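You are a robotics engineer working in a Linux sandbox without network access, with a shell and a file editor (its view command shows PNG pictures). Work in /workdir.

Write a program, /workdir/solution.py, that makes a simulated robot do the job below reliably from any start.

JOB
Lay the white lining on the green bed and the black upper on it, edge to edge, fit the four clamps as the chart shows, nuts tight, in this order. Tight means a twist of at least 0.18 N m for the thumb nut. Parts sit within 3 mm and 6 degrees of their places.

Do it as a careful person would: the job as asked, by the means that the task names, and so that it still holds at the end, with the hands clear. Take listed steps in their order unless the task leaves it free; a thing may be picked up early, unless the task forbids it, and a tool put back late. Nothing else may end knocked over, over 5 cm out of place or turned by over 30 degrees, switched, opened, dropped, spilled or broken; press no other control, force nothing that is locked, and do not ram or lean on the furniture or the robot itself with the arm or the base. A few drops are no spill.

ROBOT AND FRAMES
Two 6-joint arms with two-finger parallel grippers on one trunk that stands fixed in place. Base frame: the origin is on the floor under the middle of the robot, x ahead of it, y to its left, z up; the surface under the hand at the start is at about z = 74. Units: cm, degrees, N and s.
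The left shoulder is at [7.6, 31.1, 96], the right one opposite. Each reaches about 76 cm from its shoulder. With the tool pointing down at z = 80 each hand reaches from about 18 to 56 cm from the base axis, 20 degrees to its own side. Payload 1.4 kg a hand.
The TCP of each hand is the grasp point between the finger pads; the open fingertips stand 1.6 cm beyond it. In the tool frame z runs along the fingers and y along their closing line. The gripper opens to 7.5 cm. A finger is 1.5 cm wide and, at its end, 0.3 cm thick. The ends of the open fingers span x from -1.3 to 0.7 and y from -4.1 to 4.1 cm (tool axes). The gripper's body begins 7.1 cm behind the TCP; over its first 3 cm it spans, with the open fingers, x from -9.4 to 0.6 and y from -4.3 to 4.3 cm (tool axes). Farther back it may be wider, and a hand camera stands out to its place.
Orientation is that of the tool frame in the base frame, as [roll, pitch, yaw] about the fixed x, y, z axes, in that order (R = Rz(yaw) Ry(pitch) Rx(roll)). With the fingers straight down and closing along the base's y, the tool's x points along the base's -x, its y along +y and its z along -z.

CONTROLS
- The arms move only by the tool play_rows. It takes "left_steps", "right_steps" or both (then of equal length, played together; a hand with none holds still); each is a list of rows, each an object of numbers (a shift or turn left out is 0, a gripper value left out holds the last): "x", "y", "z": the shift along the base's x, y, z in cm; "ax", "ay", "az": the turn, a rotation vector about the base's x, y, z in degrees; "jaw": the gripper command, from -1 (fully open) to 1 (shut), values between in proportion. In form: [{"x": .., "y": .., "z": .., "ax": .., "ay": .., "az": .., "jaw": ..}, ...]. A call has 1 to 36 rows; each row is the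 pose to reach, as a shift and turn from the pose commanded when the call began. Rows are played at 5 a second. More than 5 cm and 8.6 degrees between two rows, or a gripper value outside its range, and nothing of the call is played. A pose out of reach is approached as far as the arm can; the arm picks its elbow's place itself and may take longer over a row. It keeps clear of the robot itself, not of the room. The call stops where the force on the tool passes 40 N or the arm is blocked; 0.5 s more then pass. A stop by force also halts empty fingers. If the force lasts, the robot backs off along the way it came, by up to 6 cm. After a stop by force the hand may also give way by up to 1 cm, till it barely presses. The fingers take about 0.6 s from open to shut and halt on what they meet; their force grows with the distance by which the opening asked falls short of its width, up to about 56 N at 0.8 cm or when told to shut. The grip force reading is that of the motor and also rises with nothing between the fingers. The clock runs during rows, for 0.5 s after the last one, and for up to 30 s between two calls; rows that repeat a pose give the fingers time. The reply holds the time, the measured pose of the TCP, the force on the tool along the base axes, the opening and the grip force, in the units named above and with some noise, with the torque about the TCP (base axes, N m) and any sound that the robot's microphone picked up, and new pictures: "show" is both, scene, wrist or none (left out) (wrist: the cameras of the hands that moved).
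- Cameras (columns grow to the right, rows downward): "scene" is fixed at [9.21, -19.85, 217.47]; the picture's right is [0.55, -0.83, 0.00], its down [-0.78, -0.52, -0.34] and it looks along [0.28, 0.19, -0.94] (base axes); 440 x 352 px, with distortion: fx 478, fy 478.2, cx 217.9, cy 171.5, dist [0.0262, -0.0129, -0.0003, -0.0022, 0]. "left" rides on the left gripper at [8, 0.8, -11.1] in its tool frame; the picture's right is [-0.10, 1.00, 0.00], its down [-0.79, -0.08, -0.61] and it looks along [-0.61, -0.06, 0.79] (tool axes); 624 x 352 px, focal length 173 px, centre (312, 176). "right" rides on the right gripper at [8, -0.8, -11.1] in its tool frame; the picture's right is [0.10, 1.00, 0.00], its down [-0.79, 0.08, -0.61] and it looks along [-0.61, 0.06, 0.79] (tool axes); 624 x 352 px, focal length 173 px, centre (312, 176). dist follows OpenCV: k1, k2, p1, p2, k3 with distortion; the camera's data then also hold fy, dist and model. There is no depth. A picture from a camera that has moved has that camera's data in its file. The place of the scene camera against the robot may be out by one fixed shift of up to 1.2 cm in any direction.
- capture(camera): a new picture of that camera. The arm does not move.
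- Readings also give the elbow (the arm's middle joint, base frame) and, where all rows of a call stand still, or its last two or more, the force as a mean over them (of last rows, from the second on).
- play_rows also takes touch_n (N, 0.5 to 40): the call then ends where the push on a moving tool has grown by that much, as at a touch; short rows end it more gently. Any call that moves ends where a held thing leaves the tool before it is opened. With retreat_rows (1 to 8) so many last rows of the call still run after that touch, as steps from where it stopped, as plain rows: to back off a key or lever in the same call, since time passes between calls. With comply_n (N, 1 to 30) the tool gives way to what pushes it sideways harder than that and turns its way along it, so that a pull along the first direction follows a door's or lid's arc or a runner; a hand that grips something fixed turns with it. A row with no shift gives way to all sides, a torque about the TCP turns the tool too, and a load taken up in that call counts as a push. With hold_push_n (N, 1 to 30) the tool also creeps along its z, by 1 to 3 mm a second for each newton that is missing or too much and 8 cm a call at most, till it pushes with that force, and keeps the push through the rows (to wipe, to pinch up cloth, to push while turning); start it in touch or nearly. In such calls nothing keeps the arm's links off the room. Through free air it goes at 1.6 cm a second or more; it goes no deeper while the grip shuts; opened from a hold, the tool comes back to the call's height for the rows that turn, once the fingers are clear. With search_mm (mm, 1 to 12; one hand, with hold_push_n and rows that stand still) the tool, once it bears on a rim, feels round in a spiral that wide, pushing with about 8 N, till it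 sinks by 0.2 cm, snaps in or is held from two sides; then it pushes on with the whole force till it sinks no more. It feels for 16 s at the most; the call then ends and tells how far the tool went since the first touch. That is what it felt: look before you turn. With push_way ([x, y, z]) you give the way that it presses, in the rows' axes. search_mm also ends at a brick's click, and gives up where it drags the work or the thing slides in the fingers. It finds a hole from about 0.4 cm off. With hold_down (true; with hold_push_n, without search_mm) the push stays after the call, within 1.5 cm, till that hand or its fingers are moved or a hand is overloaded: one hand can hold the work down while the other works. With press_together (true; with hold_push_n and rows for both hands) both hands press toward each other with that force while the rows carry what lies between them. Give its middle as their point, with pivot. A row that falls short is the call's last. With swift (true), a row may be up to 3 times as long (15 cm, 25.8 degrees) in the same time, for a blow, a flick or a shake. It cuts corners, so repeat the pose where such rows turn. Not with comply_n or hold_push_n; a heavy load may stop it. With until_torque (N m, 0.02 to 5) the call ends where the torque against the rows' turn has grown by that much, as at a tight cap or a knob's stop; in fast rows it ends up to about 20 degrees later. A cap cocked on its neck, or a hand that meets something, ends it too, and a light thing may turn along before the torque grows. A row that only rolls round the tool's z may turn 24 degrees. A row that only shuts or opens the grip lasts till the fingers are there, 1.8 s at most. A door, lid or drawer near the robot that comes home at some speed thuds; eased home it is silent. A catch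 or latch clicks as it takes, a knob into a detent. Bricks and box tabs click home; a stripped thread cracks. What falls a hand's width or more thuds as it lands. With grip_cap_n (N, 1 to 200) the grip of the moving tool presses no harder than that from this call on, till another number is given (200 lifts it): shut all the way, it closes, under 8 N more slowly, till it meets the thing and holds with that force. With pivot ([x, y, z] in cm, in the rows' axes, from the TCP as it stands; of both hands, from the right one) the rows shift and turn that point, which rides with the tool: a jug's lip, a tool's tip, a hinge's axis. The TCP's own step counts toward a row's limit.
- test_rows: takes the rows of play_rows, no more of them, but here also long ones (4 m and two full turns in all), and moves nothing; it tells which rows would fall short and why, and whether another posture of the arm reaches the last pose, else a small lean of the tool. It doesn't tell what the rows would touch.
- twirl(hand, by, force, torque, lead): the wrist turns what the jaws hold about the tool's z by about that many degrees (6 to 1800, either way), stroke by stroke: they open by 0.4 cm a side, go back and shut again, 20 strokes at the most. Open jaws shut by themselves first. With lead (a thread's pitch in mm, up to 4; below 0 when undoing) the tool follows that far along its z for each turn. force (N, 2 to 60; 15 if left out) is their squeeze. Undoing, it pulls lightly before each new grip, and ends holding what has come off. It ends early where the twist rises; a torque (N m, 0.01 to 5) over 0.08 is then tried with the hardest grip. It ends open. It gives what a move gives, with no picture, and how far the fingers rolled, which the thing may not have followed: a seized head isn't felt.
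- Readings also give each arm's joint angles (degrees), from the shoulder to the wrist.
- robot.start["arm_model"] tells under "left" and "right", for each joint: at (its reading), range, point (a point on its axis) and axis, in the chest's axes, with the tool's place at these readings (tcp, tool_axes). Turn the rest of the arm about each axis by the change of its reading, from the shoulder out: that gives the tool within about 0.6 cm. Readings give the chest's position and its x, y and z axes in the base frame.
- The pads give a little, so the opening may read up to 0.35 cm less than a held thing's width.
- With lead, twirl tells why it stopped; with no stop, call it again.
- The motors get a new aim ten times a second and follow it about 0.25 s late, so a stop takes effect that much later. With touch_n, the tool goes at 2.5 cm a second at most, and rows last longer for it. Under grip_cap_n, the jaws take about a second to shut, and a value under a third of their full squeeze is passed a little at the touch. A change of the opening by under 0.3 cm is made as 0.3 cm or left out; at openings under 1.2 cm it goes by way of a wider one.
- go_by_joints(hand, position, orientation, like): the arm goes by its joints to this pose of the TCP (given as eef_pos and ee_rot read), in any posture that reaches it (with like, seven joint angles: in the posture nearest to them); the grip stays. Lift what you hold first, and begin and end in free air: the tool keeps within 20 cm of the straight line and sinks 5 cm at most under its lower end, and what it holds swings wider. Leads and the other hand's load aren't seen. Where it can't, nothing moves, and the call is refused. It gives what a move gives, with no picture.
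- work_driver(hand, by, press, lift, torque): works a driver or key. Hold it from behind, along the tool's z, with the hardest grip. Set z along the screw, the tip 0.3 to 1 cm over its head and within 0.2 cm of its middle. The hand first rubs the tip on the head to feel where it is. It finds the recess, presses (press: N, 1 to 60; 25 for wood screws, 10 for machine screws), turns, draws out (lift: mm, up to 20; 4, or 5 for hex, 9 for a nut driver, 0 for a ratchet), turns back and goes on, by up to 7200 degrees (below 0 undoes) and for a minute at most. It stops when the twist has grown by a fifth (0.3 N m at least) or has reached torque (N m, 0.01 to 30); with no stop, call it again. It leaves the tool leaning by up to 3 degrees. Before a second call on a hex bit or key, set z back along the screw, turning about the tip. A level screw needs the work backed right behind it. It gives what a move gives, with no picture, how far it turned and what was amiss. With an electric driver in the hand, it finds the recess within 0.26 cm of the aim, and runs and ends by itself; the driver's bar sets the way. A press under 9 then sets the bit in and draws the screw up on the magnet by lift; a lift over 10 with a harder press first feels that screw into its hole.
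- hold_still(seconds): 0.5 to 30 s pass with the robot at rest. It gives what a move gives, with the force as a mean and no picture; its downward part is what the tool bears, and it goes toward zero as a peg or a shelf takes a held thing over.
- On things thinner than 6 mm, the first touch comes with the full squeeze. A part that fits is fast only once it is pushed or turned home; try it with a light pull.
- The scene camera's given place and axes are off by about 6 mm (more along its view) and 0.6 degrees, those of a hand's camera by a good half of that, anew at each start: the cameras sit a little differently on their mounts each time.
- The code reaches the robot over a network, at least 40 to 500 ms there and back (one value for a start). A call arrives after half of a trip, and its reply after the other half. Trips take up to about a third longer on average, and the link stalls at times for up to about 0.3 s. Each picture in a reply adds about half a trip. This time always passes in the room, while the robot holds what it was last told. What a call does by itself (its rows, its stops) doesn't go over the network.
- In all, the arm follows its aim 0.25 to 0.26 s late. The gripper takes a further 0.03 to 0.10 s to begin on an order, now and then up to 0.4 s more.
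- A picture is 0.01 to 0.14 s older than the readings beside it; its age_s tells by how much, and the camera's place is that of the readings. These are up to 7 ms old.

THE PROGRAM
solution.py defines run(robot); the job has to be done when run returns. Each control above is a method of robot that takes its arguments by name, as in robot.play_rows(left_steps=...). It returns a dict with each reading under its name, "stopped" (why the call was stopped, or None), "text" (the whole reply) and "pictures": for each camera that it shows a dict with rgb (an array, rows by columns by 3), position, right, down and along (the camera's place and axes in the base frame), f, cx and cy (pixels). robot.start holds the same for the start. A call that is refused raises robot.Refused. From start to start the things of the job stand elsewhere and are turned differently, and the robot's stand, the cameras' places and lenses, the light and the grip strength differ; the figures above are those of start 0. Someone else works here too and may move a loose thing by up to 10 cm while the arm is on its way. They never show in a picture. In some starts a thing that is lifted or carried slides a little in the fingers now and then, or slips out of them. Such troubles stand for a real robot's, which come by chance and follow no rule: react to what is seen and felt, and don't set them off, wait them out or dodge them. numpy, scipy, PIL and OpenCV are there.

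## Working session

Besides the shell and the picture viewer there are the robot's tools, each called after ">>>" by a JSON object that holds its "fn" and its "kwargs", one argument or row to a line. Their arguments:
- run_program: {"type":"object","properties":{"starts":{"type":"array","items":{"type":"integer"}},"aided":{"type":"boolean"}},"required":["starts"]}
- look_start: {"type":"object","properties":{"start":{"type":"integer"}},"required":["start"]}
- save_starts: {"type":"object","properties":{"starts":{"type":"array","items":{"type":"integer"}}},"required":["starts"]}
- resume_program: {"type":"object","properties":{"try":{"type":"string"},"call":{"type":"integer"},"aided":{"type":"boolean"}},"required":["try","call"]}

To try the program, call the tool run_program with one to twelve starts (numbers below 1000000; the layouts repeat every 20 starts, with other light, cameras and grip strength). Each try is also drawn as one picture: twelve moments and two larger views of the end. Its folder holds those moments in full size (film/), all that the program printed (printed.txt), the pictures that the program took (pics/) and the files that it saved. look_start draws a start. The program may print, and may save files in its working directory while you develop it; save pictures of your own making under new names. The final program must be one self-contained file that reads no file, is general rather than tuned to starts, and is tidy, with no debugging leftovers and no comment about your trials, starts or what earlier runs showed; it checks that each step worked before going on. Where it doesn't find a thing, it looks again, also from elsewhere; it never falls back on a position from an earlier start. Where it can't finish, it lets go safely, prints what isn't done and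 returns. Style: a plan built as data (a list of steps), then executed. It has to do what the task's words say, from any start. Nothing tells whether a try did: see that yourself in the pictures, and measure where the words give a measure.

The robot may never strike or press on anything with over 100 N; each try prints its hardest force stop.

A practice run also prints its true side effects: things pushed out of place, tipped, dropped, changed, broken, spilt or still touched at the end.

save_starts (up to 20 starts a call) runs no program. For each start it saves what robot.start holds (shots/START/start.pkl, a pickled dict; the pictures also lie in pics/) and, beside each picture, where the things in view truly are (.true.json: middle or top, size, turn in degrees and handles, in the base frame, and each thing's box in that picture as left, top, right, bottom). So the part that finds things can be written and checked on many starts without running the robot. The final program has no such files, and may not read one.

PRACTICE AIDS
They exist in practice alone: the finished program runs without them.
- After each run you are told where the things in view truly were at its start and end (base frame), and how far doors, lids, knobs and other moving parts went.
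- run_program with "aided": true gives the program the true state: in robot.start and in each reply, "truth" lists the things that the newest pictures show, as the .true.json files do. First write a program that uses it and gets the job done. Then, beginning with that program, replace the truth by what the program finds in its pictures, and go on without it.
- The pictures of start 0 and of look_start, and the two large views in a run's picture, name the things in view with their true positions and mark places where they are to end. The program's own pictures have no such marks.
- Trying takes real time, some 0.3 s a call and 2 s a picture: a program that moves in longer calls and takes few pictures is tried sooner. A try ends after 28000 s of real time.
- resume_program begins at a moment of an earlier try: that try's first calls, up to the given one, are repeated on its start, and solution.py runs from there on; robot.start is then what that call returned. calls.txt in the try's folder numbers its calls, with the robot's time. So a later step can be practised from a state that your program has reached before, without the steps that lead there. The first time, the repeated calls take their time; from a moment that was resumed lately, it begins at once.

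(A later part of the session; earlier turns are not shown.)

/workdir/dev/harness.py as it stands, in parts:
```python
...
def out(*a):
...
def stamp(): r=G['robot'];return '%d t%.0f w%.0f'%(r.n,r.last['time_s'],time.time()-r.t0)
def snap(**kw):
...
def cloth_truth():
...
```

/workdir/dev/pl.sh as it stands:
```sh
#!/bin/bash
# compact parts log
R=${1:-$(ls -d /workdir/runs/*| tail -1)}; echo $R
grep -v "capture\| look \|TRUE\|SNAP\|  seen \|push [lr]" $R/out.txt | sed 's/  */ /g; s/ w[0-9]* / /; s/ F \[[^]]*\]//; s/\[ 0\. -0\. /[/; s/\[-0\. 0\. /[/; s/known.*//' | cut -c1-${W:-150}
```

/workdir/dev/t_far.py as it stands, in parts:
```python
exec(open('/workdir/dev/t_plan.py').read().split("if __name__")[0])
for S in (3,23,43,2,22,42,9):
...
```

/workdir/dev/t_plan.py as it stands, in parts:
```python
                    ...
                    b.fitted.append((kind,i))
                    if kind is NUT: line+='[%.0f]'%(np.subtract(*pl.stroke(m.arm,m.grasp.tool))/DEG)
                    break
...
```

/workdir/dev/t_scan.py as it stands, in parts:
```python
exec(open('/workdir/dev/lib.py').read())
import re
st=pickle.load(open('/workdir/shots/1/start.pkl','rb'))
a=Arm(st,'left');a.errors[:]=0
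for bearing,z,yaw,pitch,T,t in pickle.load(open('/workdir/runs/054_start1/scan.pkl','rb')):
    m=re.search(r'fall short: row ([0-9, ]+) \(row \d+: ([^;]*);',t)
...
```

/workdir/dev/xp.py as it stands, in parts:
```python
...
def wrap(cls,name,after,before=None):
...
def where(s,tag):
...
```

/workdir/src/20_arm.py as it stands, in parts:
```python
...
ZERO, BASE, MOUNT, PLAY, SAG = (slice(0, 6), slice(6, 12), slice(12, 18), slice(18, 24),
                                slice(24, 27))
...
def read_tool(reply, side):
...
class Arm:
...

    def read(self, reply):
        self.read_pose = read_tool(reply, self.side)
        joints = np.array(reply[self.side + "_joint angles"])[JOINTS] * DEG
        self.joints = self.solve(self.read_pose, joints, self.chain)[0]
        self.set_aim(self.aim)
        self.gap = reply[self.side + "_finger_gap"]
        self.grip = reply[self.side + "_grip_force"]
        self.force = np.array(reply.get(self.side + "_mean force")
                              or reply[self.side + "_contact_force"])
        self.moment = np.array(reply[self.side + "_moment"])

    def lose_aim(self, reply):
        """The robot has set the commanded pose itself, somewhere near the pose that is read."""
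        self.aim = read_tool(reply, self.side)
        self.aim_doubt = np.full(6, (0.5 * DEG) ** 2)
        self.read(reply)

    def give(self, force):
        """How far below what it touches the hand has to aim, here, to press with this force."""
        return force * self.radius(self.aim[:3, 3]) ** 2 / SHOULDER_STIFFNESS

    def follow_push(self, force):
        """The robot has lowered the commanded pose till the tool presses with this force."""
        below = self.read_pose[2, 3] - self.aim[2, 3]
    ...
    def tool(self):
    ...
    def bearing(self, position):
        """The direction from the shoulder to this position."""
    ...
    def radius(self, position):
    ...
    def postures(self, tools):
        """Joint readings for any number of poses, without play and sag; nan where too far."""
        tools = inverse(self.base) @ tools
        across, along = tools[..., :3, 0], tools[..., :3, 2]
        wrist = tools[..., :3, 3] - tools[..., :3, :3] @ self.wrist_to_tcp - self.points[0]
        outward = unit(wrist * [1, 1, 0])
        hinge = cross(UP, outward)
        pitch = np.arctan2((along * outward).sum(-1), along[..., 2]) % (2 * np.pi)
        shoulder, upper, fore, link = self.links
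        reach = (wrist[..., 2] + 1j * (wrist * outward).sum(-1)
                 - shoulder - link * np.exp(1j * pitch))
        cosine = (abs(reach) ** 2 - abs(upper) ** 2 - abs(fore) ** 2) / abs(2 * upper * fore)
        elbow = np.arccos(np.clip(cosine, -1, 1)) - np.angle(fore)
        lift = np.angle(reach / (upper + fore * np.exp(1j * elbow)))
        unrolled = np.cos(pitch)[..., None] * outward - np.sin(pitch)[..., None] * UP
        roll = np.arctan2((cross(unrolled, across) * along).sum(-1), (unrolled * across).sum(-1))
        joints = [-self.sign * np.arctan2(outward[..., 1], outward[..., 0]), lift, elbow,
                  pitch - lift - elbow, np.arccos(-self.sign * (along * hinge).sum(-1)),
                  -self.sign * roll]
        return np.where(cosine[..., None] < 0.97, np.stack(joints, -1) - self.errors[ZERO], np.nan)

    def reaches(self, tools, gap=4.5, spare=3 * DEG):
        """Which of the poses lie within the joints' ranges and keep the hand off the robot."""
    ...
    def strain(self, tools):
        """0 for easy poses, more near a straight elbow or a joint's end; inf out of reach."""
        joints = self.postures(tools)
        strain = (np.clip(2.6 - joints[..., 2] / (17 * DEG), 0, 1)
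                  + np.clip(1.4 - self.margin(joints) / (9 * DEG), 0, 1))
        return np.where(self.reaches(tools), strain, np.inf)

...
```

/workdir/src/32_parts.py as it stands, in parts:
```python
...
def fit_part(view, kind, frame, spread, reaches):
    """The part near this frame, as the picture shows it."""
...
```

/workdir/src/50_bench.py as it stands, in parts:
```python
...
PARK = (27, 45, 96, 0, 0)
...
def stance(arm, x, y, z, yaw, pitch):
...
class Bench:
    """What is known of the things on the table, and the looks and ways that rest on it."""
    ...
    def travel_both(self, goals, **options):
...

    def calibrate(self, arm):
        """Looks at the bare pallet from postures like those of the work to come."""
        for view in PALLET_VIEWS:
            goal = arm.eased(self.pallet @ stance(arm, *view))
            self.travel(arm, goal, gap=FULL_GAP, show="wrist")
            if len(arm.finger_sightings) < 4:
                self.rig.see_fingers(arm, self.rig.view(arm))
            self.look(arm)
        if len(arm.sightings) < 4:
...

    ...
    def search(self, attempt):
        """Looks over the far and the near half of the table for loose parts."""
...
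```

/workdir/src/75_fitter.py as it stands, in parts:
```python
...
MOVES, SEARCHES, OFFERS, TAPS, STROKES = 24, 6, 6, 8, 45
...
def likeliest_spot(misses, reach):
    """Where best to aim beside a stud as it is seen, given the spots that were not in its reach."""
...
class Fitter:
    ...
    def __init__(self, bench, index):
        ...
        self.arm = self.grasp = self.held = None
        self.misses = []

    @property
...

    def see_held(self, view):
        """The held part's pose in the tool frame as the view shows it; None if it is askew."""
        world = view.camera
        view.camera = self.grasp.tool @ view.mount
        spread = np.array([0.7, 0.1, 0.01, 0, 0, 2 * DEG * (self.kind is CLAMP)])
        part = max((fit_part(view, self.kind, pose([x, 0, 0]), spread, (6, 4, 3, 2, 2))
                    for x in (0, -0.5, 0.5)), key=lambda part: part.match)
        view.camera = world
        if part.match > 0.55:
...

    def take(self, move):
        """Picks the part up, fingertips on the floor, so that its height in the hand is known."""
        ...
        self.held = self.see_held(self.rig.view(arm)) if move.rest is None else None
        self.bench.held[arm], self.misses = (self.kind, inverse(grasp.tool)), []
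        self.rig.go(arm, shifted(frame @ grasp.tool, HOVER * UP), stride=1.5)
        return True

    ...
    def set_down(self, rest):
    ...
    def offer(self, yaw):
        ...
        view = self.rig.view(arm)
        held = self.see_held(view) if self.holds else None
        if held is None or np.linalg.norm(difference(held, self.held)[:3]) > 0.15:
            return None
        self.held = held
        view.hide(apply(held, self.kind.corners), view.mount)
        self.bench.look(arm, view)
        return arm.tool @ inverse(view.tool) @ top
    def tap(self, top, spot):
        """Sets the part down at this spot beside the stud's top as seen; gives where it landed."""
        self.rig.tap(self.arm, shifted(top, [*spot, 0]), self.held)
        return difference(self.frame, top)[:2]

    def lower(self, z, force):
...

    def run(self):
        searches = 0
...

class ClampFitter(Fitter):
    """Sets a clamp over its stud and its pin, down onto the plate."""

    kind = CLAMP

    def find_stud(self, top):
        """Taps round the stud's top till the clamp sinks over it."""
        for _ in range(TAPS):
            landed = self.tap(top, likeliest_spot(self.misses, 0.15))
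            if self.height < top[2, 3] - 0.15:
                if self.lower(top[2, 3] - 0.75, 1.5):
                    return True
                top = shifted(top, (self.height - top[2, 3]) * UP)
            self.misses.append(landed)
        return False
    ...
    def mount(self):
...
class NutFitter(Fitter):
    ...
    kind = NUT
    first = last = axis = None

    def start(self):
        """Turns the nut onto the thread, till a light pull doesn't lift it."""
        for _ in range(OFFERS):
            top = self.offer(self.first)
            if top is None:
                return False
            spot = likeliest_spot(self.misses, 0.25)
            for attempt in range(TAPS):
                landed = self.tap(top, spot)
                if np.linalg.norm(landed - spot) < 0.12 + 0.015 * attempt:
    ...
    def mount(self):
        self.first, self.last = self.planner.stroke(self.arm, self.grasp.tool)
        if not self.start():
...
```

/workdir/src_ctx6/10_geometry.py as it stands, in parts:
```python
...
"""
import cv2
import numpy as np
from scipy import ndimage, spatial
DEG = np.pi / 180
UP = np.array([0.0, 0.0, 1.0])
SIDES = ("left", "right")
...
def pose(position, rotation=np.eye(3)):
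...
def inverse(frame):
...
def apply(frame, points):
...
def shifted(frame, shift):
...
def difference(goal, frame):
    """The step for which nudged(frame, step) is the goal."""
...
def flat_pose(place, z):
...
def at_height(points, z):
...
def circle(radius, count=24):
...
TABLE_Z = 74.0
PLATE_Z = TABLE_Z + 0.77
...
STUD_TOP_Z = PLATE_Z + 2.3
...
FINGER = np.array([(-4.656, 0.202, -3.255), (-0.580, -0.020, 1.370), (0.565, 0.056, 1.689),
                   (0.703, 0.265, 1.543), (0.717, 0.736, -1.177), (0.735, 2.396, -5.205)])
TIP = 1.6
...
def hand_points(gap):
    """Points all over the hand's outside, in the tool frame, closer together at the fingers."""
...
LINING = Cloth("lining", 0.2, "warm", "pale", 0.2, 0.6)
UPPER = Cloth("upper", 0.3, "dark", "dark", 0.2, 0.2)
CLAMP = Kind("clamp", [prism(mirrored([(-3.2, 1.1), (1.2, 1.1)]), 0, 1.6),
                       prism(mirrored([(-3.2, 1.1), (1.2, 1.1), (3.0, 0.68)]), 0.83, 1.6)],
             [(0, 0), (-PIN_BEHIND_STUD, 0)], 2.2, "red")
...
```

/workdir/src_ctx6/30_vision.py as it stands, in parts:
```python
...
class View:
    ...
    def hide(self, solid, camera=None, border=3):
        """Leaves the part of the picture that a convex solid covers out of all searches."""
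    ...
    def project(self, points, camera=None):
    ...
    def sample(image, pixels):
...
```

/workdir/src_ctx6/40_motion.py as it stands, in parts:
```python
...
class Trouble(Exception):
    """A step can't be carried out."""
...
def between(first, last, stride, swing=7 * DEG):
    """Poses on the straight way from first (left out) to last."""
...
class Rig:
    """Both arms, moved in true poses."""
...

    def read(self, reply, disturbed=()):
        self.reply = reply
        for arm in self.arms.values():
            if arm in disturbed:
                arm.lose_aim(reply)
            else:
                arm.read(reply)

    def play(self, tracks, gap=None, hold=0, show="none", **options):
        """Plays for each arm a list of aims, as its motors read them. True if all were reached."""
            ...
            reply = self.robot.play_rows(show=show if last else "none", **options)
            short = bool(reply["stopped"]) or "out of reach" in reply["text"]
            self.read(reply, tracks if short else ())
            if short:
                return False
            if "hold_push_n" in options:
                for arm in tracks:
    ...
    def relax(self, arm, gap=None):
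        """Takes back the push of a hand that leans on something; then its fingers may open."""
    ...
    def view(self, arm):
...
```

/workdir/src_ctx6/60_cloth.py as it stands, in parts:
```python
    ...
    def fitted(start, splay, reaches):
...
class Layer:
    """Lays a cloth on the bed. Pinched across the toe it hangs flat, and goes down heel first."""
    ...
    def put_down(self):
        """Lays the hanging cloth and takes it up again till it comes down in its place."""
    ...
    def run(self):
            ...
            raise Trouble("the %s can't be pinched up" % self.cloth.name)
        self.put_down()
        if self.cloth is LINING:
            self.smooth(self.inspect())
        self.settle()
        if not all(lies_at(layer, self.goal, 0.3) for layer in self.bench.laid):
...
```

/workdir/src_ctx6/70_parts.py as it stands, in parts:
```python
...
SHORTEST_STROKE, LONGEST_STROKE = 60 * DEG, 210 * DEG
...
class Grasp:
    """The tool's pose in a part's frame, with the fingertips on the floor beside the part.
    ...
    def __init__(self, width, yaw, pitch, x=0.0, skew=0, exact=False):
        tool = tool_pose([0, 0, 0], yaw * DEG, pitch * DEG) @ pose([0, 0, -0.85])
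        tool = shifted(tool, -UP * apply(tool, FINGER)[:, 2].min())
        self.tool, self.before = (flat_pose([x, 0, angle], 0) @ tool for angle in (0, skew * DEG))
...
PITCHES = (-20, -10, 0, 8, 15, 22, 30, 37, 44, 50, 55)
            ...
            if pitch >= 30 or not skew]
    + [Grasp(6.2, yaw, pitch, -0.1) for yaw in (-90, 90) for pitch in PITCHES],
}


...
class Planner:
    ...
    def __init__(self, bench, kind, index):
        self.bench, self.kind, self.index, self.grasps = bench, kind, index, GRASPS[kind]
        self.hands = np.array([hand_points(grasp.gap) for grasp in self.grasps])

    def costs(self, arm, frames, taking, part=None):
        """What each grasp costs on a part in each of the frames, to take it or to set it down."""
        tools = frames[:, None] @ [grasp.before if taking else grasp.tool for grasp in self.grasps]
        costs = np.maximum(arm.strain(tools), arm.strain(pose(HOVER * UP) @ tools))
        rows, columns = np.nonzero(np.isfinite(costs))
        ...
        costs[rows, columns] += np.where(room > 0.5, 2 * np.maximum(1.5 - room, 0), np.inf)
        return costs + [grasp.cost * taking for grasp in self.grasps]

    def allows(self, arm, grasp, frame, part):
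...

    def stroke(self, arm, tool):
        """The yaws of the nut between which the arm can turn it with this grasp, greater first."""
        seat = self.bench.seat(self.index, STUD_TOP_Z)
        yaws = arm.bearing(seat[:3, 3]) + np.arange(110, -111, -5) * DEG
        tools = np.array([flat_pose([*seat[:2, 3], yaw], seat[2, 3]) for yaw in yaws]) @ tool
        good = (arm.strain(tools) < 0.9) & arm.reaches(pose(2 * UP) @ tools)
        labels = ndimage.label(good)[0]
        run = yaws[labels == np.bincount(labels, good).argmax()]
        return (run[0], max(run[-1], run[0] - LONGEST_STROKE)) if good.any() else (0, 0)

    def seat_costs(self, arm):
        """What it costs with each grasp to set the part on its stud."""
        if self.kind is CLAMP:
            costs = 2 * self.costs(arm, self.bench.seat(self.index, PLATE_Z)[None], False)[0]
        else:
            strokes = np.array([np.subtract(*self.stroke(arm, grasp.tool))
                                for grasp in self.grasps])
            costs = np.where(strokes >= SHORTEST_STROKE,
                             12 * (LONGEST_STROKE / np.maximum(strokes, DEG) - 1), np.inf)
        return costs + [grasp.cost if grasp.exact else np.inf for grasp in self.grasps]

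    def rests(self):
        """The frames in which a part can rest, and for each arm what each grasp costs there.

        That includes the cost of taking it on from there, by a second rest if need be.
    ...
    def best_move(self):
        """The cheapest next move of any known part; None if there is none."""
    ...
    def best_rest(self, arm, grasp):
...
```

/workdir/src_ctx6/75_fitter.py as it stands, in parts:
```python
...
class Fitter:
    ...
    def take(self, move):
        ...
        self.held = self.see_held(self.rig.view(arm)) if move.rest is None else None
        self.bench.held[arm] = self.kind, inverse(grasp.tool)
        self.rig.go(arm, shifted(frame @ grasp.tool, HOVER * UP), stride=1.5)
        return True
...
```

```bash
cd /workdir; python3 - <<'E'
s=open('src/10_geometry.py').read()
s=s.replace("import cv2\n","import re\n\nimport cv2\n")
open('src/10_geometry.py','w').write(s)

s=open('src/20_arm.py').read()
s=s.replace("np.where(cosine[..., None] < 0.97, np.stack(joints, -1) - self.errors[ZERO], np.nan)","np.where(cosine[..., None] < 0.985, np.stack(joints, -1) - self.errors[ZERO], np.nan)")
s=s.replace("        return np.where(cosine[..., None] < 0.985, np.stack(joints, -1) - self.errors[ZERO], np.nan)","        joints = np.stack(joints, -1) - self.errors[ZERO]\n        return np.where(cosine[..., None] < 0.985, joints, np.nan)")
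s=s.replace("np.clip(2.6 - joints[..., 2] / (17 * DEG), 0, 1)","np.clip(2 - joints[..., 2] / (35 * DEG), 0, 1)")
s=s.replace('''    def lose_aim(self, reply):
        """The robot has set the commanded pose itself, somewhere near the pose that is read."""
        self.aim = read_tool(reply, self.side)
''','''    def lose_aim(self, reply, likely=None):
        """The robot has set the commanded pose itself, somewhere near the pose that is read."""
        self.aim = read_tool(reply, self.side)
        if likely is not None and np.linalg.norm(difference(likely, self.aim)[:3]) < 2:
            self.aim = likely
''')
open('src/20_arm.py','w').write(s)

s=open('src/40_motion.py').read()
s=s.replace('''    def read(self, reply, disturbed=()):
        self.reply = reply
        for arm in self.arms.values():
            if arm in disturbed:
                arm.lose_aim(reply)
            else:
                arm.read(reply)
''','''    def read(self, reply):
        self.reply = reply
        for arm in self.arms.values():
            arm.read(reply)
''')
s=s.replace('''            short = bool(reply["stopped"]) or "out of reach" in reply["text"]
            self.read(reply, tracks if short else ())
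            if short:
                return False
''','''            self.read(reply)
            short = re.search(r"out of reach.*?row (\\d+)", reply["text"])
            if short or reply["stopped"]:
                for arm, aims in tracks.items():
                    arm.lose_aim(reply, None if reply["stopped"]
                                 else aims[first + int(short[1]) - 1])
                return False
''')
open('src/40_motion.py','w').write(s)

s=open('src/70_parts.py').read()
s=s.replace("tool = shifted(tool, -UP * apply(tool, FINGER)[:, 2].min())","tool = shifted(tool, -UP * (apply(tool, FINGER)[:, 2].min() + 0.07))")
s=s.replace('''    + [Grasp(6.2, yaw, pitch, -0.1) for yaw in (-90, 90) for pitch in PITCHES],
''','''    + [Grasp(6.2, yaw, pitch, -0.1) for yaw in (-90, 90) for pitch in PITCHES]
    + [Grasp(6.35, yaw, pitch, -0.1) for yaw in (-107, -73, 73, 107) for pitch in PITCHES[-3:]],
''')
s=s.replace('''        self.hands = np.array([hand_points(grasp.gap) for grasp in self.grasps])
''','''        self.hands = np.array([hand_points(grasp.gap) for grasp in self.grasps])
        self.failures = {arm: np.zeros(len(self.grasps)) for arm in bench.arms}

    def note_failure(self, move):
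        self.failures[move.arm][self.grasps.index(move.grasp)] += 1
''')
s=s.replace('''        return costs + [grasp.cost * taking for grasp in self.grasps]
''','''        return costs + taking * (self.failures[arm] ** 2 + [grasp.cost for grasp in self.grasps])
''')
i=s.index('    def stroke(self');j=s.index('    def rests(self')
s=s[:i]+'''    def stroke(self, arm, tool):
        """The nut's yaws between which the arm can turn it, greater first, and the strain of it."""
        seat = self.bench.seat(self.index, STUD_TOP_Z)
        yaws = arm.bearing(seat[:3, 3]) + np.arange(110, -111, -5) * DEG
        tools = np.array([flat_pose([*seat[:2, 3], yaw], seat[2, 3]) for yaw in yaws]) @ tool
        strain = arm.strain(tools)
        good = (strain < 0.9) & arm.reaches(pose(2 * UP) @ tools) & arm.reaches(pose(-UP) @ tools)
        labels = ndimage.label(good)[0]
        run = good & (labels == np.bincount(labels, good).argmax())
        if run.sum() * 5 * DEG <= SHORTEST_STROKE:
            return 0, -SHORTEST_STROKE, np.inf
        return yaws[run][0], max(yaws[run][-1], yaws[run][0] - LONGEST_STROKE), strain[run].mean()

    def seat_costs(self, arm):
        """What it costs with each grasp to set the part on its stud."""
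        if self.kind is CLAMP:
            costs = 3 * self.costs(arm, self.bench.seat(self.index, PLATE_Z)[None], False)[0]
        else:
            first, last, strain = np.array([self.stroke(arm, grasp.tool)
                                            for grasp in self.grasps]).T
            costs = 12 * (LONGEST_STROKE / (first - last) - 1 + strain)
        return costs + [grasp.cost if grasp.exact else np.inf for grasp in self.grasps]

'''+s[j:]
open('src/70_parts.py','w').write(s)

s=open('src/75_fitter.py').read()
# in-hand views
i=s.index('    def see_held(self');j=s.index('    def take(self')
s=s[:i]+'''    def see_held(self, view):
        """The held part's pose in the tool frame as the view shows it; None if it is askew."""
        world, view.camera = view.camera, self.grasp.tool @ view.mount
        frame = self.fit_held(view) if self.holds else None
        view.camera = world
        return None if frame is None else inverse(self.grasp.tool) @ frame

'''+s[j:]
s=s.replace('''        self.bench.held[arm], self.misses = (self.kind, inverse(grasp.tool)), []
''','''        self.bench.held[arm] = self.kind, inverse(grasp.tool)
''')
s=s.replace('''        self.misses = []
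''','''        self.misses = {arm: [] for arm in bench.arms}
        self.drifts = []
''')
s=s.replace("likeliest_spot(self.misses,","likeliest_spot(self.misses[self.arm],").replace("self.misses.append","self.misses[self.arm].append")
s=s.replace('''        held = self.see_held(view) if self.holds else None
        if held is None or np.linalg.norm(difference(held, self.held)[:3]) > 0.15:
            return None
        self.held = held
        view.hide(apply(held, self.kind.corners), view.mount)
''','''        held = self.see_held(view)
        if held is None or np.linalg.norm(difference(held, self.held)[:3]) > 0.2:
            return None
        view.hide(apply(held, self.kind.corners), view.mount)
''')
s=s.replace('''        self.rig.tap(self.arm, shifted(top, [*spot, 0]), self.held)
        return difference(self.frame, top)[:2]
''','''        aim = spot - np.sum(self.drifts, 0) / (len(self.drifts) + 1)
        self.rig.tap(self.arm, shifted(top, [*aim, 0]), self.held)
        landed = difference(self.frame, top)[:2]
        self.drifts.append(landed - aim)
        return landed
''')
i=s.index('    def run(self):');j=s.index('class ClampFitter')
s=s[:i]+'''    def carry_out(self, move):
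        """Makes one move; tells whether the part is on its stud after it."""
        self.drifts = []
        taken = self.take(move)
        if taken and self.held is not None and self.mount():
            return True
        if not taken or move.rest is None:
            self.planner.note_failure(move)
        if taken and self.holds:
            self.set_down(self.planner.best_rest(self.arm, self.grasp)
                          if move.rest is None else move.rest)
        return False

    def run(self):
        searches = 0
        for _ in range(MOVES):
            move = self.planner.best_move()
            if move is None:
                if searches == SEARCHES:
                    raise Trouble("no %s is in sight and in reach" % self.kind.name)
                self.bench.search(searches)
                searches += 1
                continue
            try:
                if self.carry_out(move):
                    self.bench.fitted.append((self.kind, self.index))
                    return
            except Trouble as trouble:
                print("Trying another way, as %s." % trouble)
                self.planner.note_failure(move)
                if self.arm in self.bench.held and self.holds:
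                    self.set_down(move.frame)
            if self.bench.held.pop(self.arm, None):
                print("A %s has slipped out of the fingers." % self.kind.name)
                self.bench.search(1)
        raise Trouble("the %s doesn't go on its stud" % self.kind.name)


'''+s[j:]
s=s.replace('''    kind = CLAMP

''','''    kind = CLAMP

    def fit_held(self, view):
        spread = np.array([0.7, 0.1, 0.01, 0, 0, 2 * DEG])
        part = max((fit_part(view, CLAMP, pose([x, 0, 0]), spread, (6, 4, 3, 2, 2))
                    for x in (0, -0.5, 0.5)), key=lambda part: part.match)
        return part.frame if part.match > 0.55 else None

''')
s=s.replace('''    first = last = axis = None

''','''    first = last = axis = None

    def fit_held(self, view):
        """Finds the nut's far rim; the jaws centre it sideways."""
        shifts, rim = np.outer(np.arange(-1, 1.01, 0.02), [1, 0, 0]), circle(1, 72)[np.r_[-8:9]]
        inner, outer = (view.sample(view.channels["brass"], view.project(
            shifts[:, None] + at_height(radius * rim, 1.34))[0]) for radius in (1.08, 1.32))
        contrast = (inner - outer).mean(1)
        return pose(shifts[contrast.argmax()]) if contrast.max() > 3 else None

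''')
s=s.replace("self.first, self.last = self.planner.stroke(","self.first, self.last, _ = self.planner.stroke(")
open('src/75_fitter.py','w').write(s)

s=open('dev/t_plan.py').read()
s=s.replace("np.subtract(*pl.stroke(m.arm,m.grasp.tool))","np.subtract(*pl.stroke(m.arm,m.grasp.tool)[:2])")
open('dev/t_plan.py','w').write(s)
E
cat > src/90_plan.py <<'E'


# ---------------------------------------------------------------- the plan

SEAT_NAMES = ("toe left", "toe right", "heel left", "heel right")
SEAT_ORDER = (2, 3, 0, 1)


def lay(bench, cloth):
    Layer(bench, cloth).run()


def fit_on_stud(bench, fitter, index):
    fitter(bench, index).run()


PLAN = [
    ("find the pallet", Bench.find_pallet),
    ("find the chart", Bench.find_chart),
    *(("calibrate the %s arm" % side, Bench.calibrate, side) for side in SIDES),
    *(("lay the %s" % cloth.name, lay, cloth) for cloth in (LINING, UPPER)),
    ("find the clamps and nuts", Bench.search, 0),
    *(("fit the %s %s" % (SEAT_NAMES[index], fitter.kind.name), fit_on_stud, fitter, index)
      for fitter in (ClampFitter, NutFitter) for index in SEAT_ORDER),
    ("take the hands clear", Bench.stand_clear),
]


def run(robot):
    bench = Bench(Rig(robot))
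    for number, (name, action, *arguments) in enumerate(PLAN):
        try:
            action(bench, *arguments)
        except (Trouble, robot.Refused) as trouble:
            print("Giving up, as %s." % trouble)
            print("Not done: %s." % "; ".join(step[0] for step in PLAN[number:]))
            bench.stand_clear()
            return
        print("Done: %s." % name)
E
python3 - <<'E'
s=open('/workdir/src/50_bench.py').read()
s=s.replace('''    def calibrate(self, arm):
        """Looks at the bare pallet from postures like those of the work to come."""
''','''    def calibrate(self, side):
        """Looks at the bare pallet from postures like those of the work to come."""
        arm = self.rig.arms[side]
''')
s+='''
    def stand_clear(self):
        """Sets down whatever a hand still holds, and takes both hands away from the work."""
        for arm in self.arms:
            try:
                if arm.grip > 5 and arm.gap > 0.15:
                    below = shifted(arm.aim, (TABLE_Z + TIP - arm.tool[2, 3]) * UP)
                    self.rig.play({arm: between(arm.aim, below, 1.0)}, touch_n=8)
                    self.rig.relax(arm, gap=arm.gap + 2)
                if arm.tool[2, 3] < STUD_TOP_Z + 4:
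                    self.rig.play({arm: between(arm.aim, shifted(arm.aim, 4 * UP), 1.0)})
                self.travel_both({arm: stance(arm, *PARK)})
            except (Trouble, self.rig.robot.Refused) as trouble:
                print("The %s hand stays where it is, as %s." % (arm.side, trouble))
'''
open('/workdir/src/50_bench.py','w').write(s)
E
cat > dev/x20.py <<'E'
def experiment(b,st):
    for number,(name,action,*arguments) in enumerate(PLAN):
        if number<=st.get('step',-1): continue
        if name==os.environ.get('X',STOP): break
        action(b,*arguments);out('DONE',stamp(),name)
        if 'lay' in name: cloth_truth()
        if number>2: snap(step=number)
STOP=''
E
python3 dev/t_plan.py 3 2 1 0 9 19 | cut -c1-420
```

```text
3  |c2 l:y-0p8 |c3 l:y-0p44s-15>(-6,-22) r:y-0p8 |c0 l:y180p30s-30>(-6,22) l:y-0p8 |c1 l:y-107p55>(-6,-22) r:y-0p8 |n2 r:y-0p22>(-3,12) l:y-0p8[210] |n3 r:y-0p8[210] |n0 r:y-0p15[210] |n1 r:y-0p0[210] n 12 1.7s each
2  |c2 l:y-0p15 |c3 l:y180p30>(-6,22) r:y180p0 |c0 r:y-0p37s-15>(-6,-22) r:y180p0 |c1 l:y107p50>(-6,22) r:y-0p8 |n2 r:y-0p15[210] |n3 r:y-0p0[210] |n0 r:y-0p0[210] |n1 r:y-0p44>(-3,12) r:y-0p0[210] n 12 1.7s each
1  |c2 l:y-0p8 |c3 l:y180p22 |c0 l:y-0p-10 |c1 l:y180p44s-15>(-6,-22) r:y-0p0 |n2 r:y-0p15[210] |n3 r:y-0p0[210] |n0 r:y-0p0[145] |n1 r:y-0p0[160] n 9 1.6s each
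0  |c2 l:y-0p8 |c3 l:y180p15>(-6,22) r:y-0p30 |c0 l:y-0p30 |c1 l:y-0p37s-15>(-6,-22) r:y-0p8 |n2 r:y-0p22>(-3,12) l:y-0p8[210] |n3 r:y-0p8[210] |n0 r:y-0p30>(-3,12) l:y-0p0[210] |n1 r:y-0p37>(-6,-22) r:y-0p0[210] n 13 1.5s each
9  |c2 l:y-0p8 |c3 l:y180p30 |c0 l:y-0p30 |c1 l:y180p50>(-6,22) l:y180p0 |n2 r:y-0p15>(-3,12) l:y-0p0[210] |n3 r:y-0p0[210] |n0 r:y-0p8[210] |n1 r:y-0p30>(-6,-22) r:y-0p0[210] n 11 1.5s each
19  |c2 l:y-0p8 |c3 l:y180p8 |c0 l:y-0p0 |c1 l:y73p55>(5,-22) r:y-0p0 |n2 r:y-0p0>(-3,-12) l:y-0p0[210] |n3 r:y-0p0[210] |n0 r:y-0p8[145] |n1 r:y-0p0[155] n 10 1.5s each
```

```bash
cd /workdir; python3 - <<'E'
s=open('src/60_cloth.py').read()
s=s.replace('''        self.put_down()
''','''        self.put_down()
        self.arm = min(self.bench.arms,
                       key=lambda arm: arm.radius(self.goal[:3, 3]) - 3 * (arm is self.arm))
''')
open('src/60_cloth.py','w').write(s)
s=open('dev/xp.py').read()
s=s[:s.index('ORDER=[')]
s+='''wrap(Layer,'slide',lambda s,r,*a:out(stamp(),'SLID cloth'))
wrap(Layer,'smooth',lambda s,r,*a:out(stamp(),'SMOOTHED'))
wrap(Layer,'put_down',lambda s,r,*a:out(stamp(),'LET GO'))
def print(*a): out('PRINT',*a)
'''
open('dev/xp.py','w').write(s)
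E
python3 build.py 99 dev/harness.py dev/xc.py dev/xp.py dev/x20.py; python3 -c "import solution"
```

```text
(no output)
```

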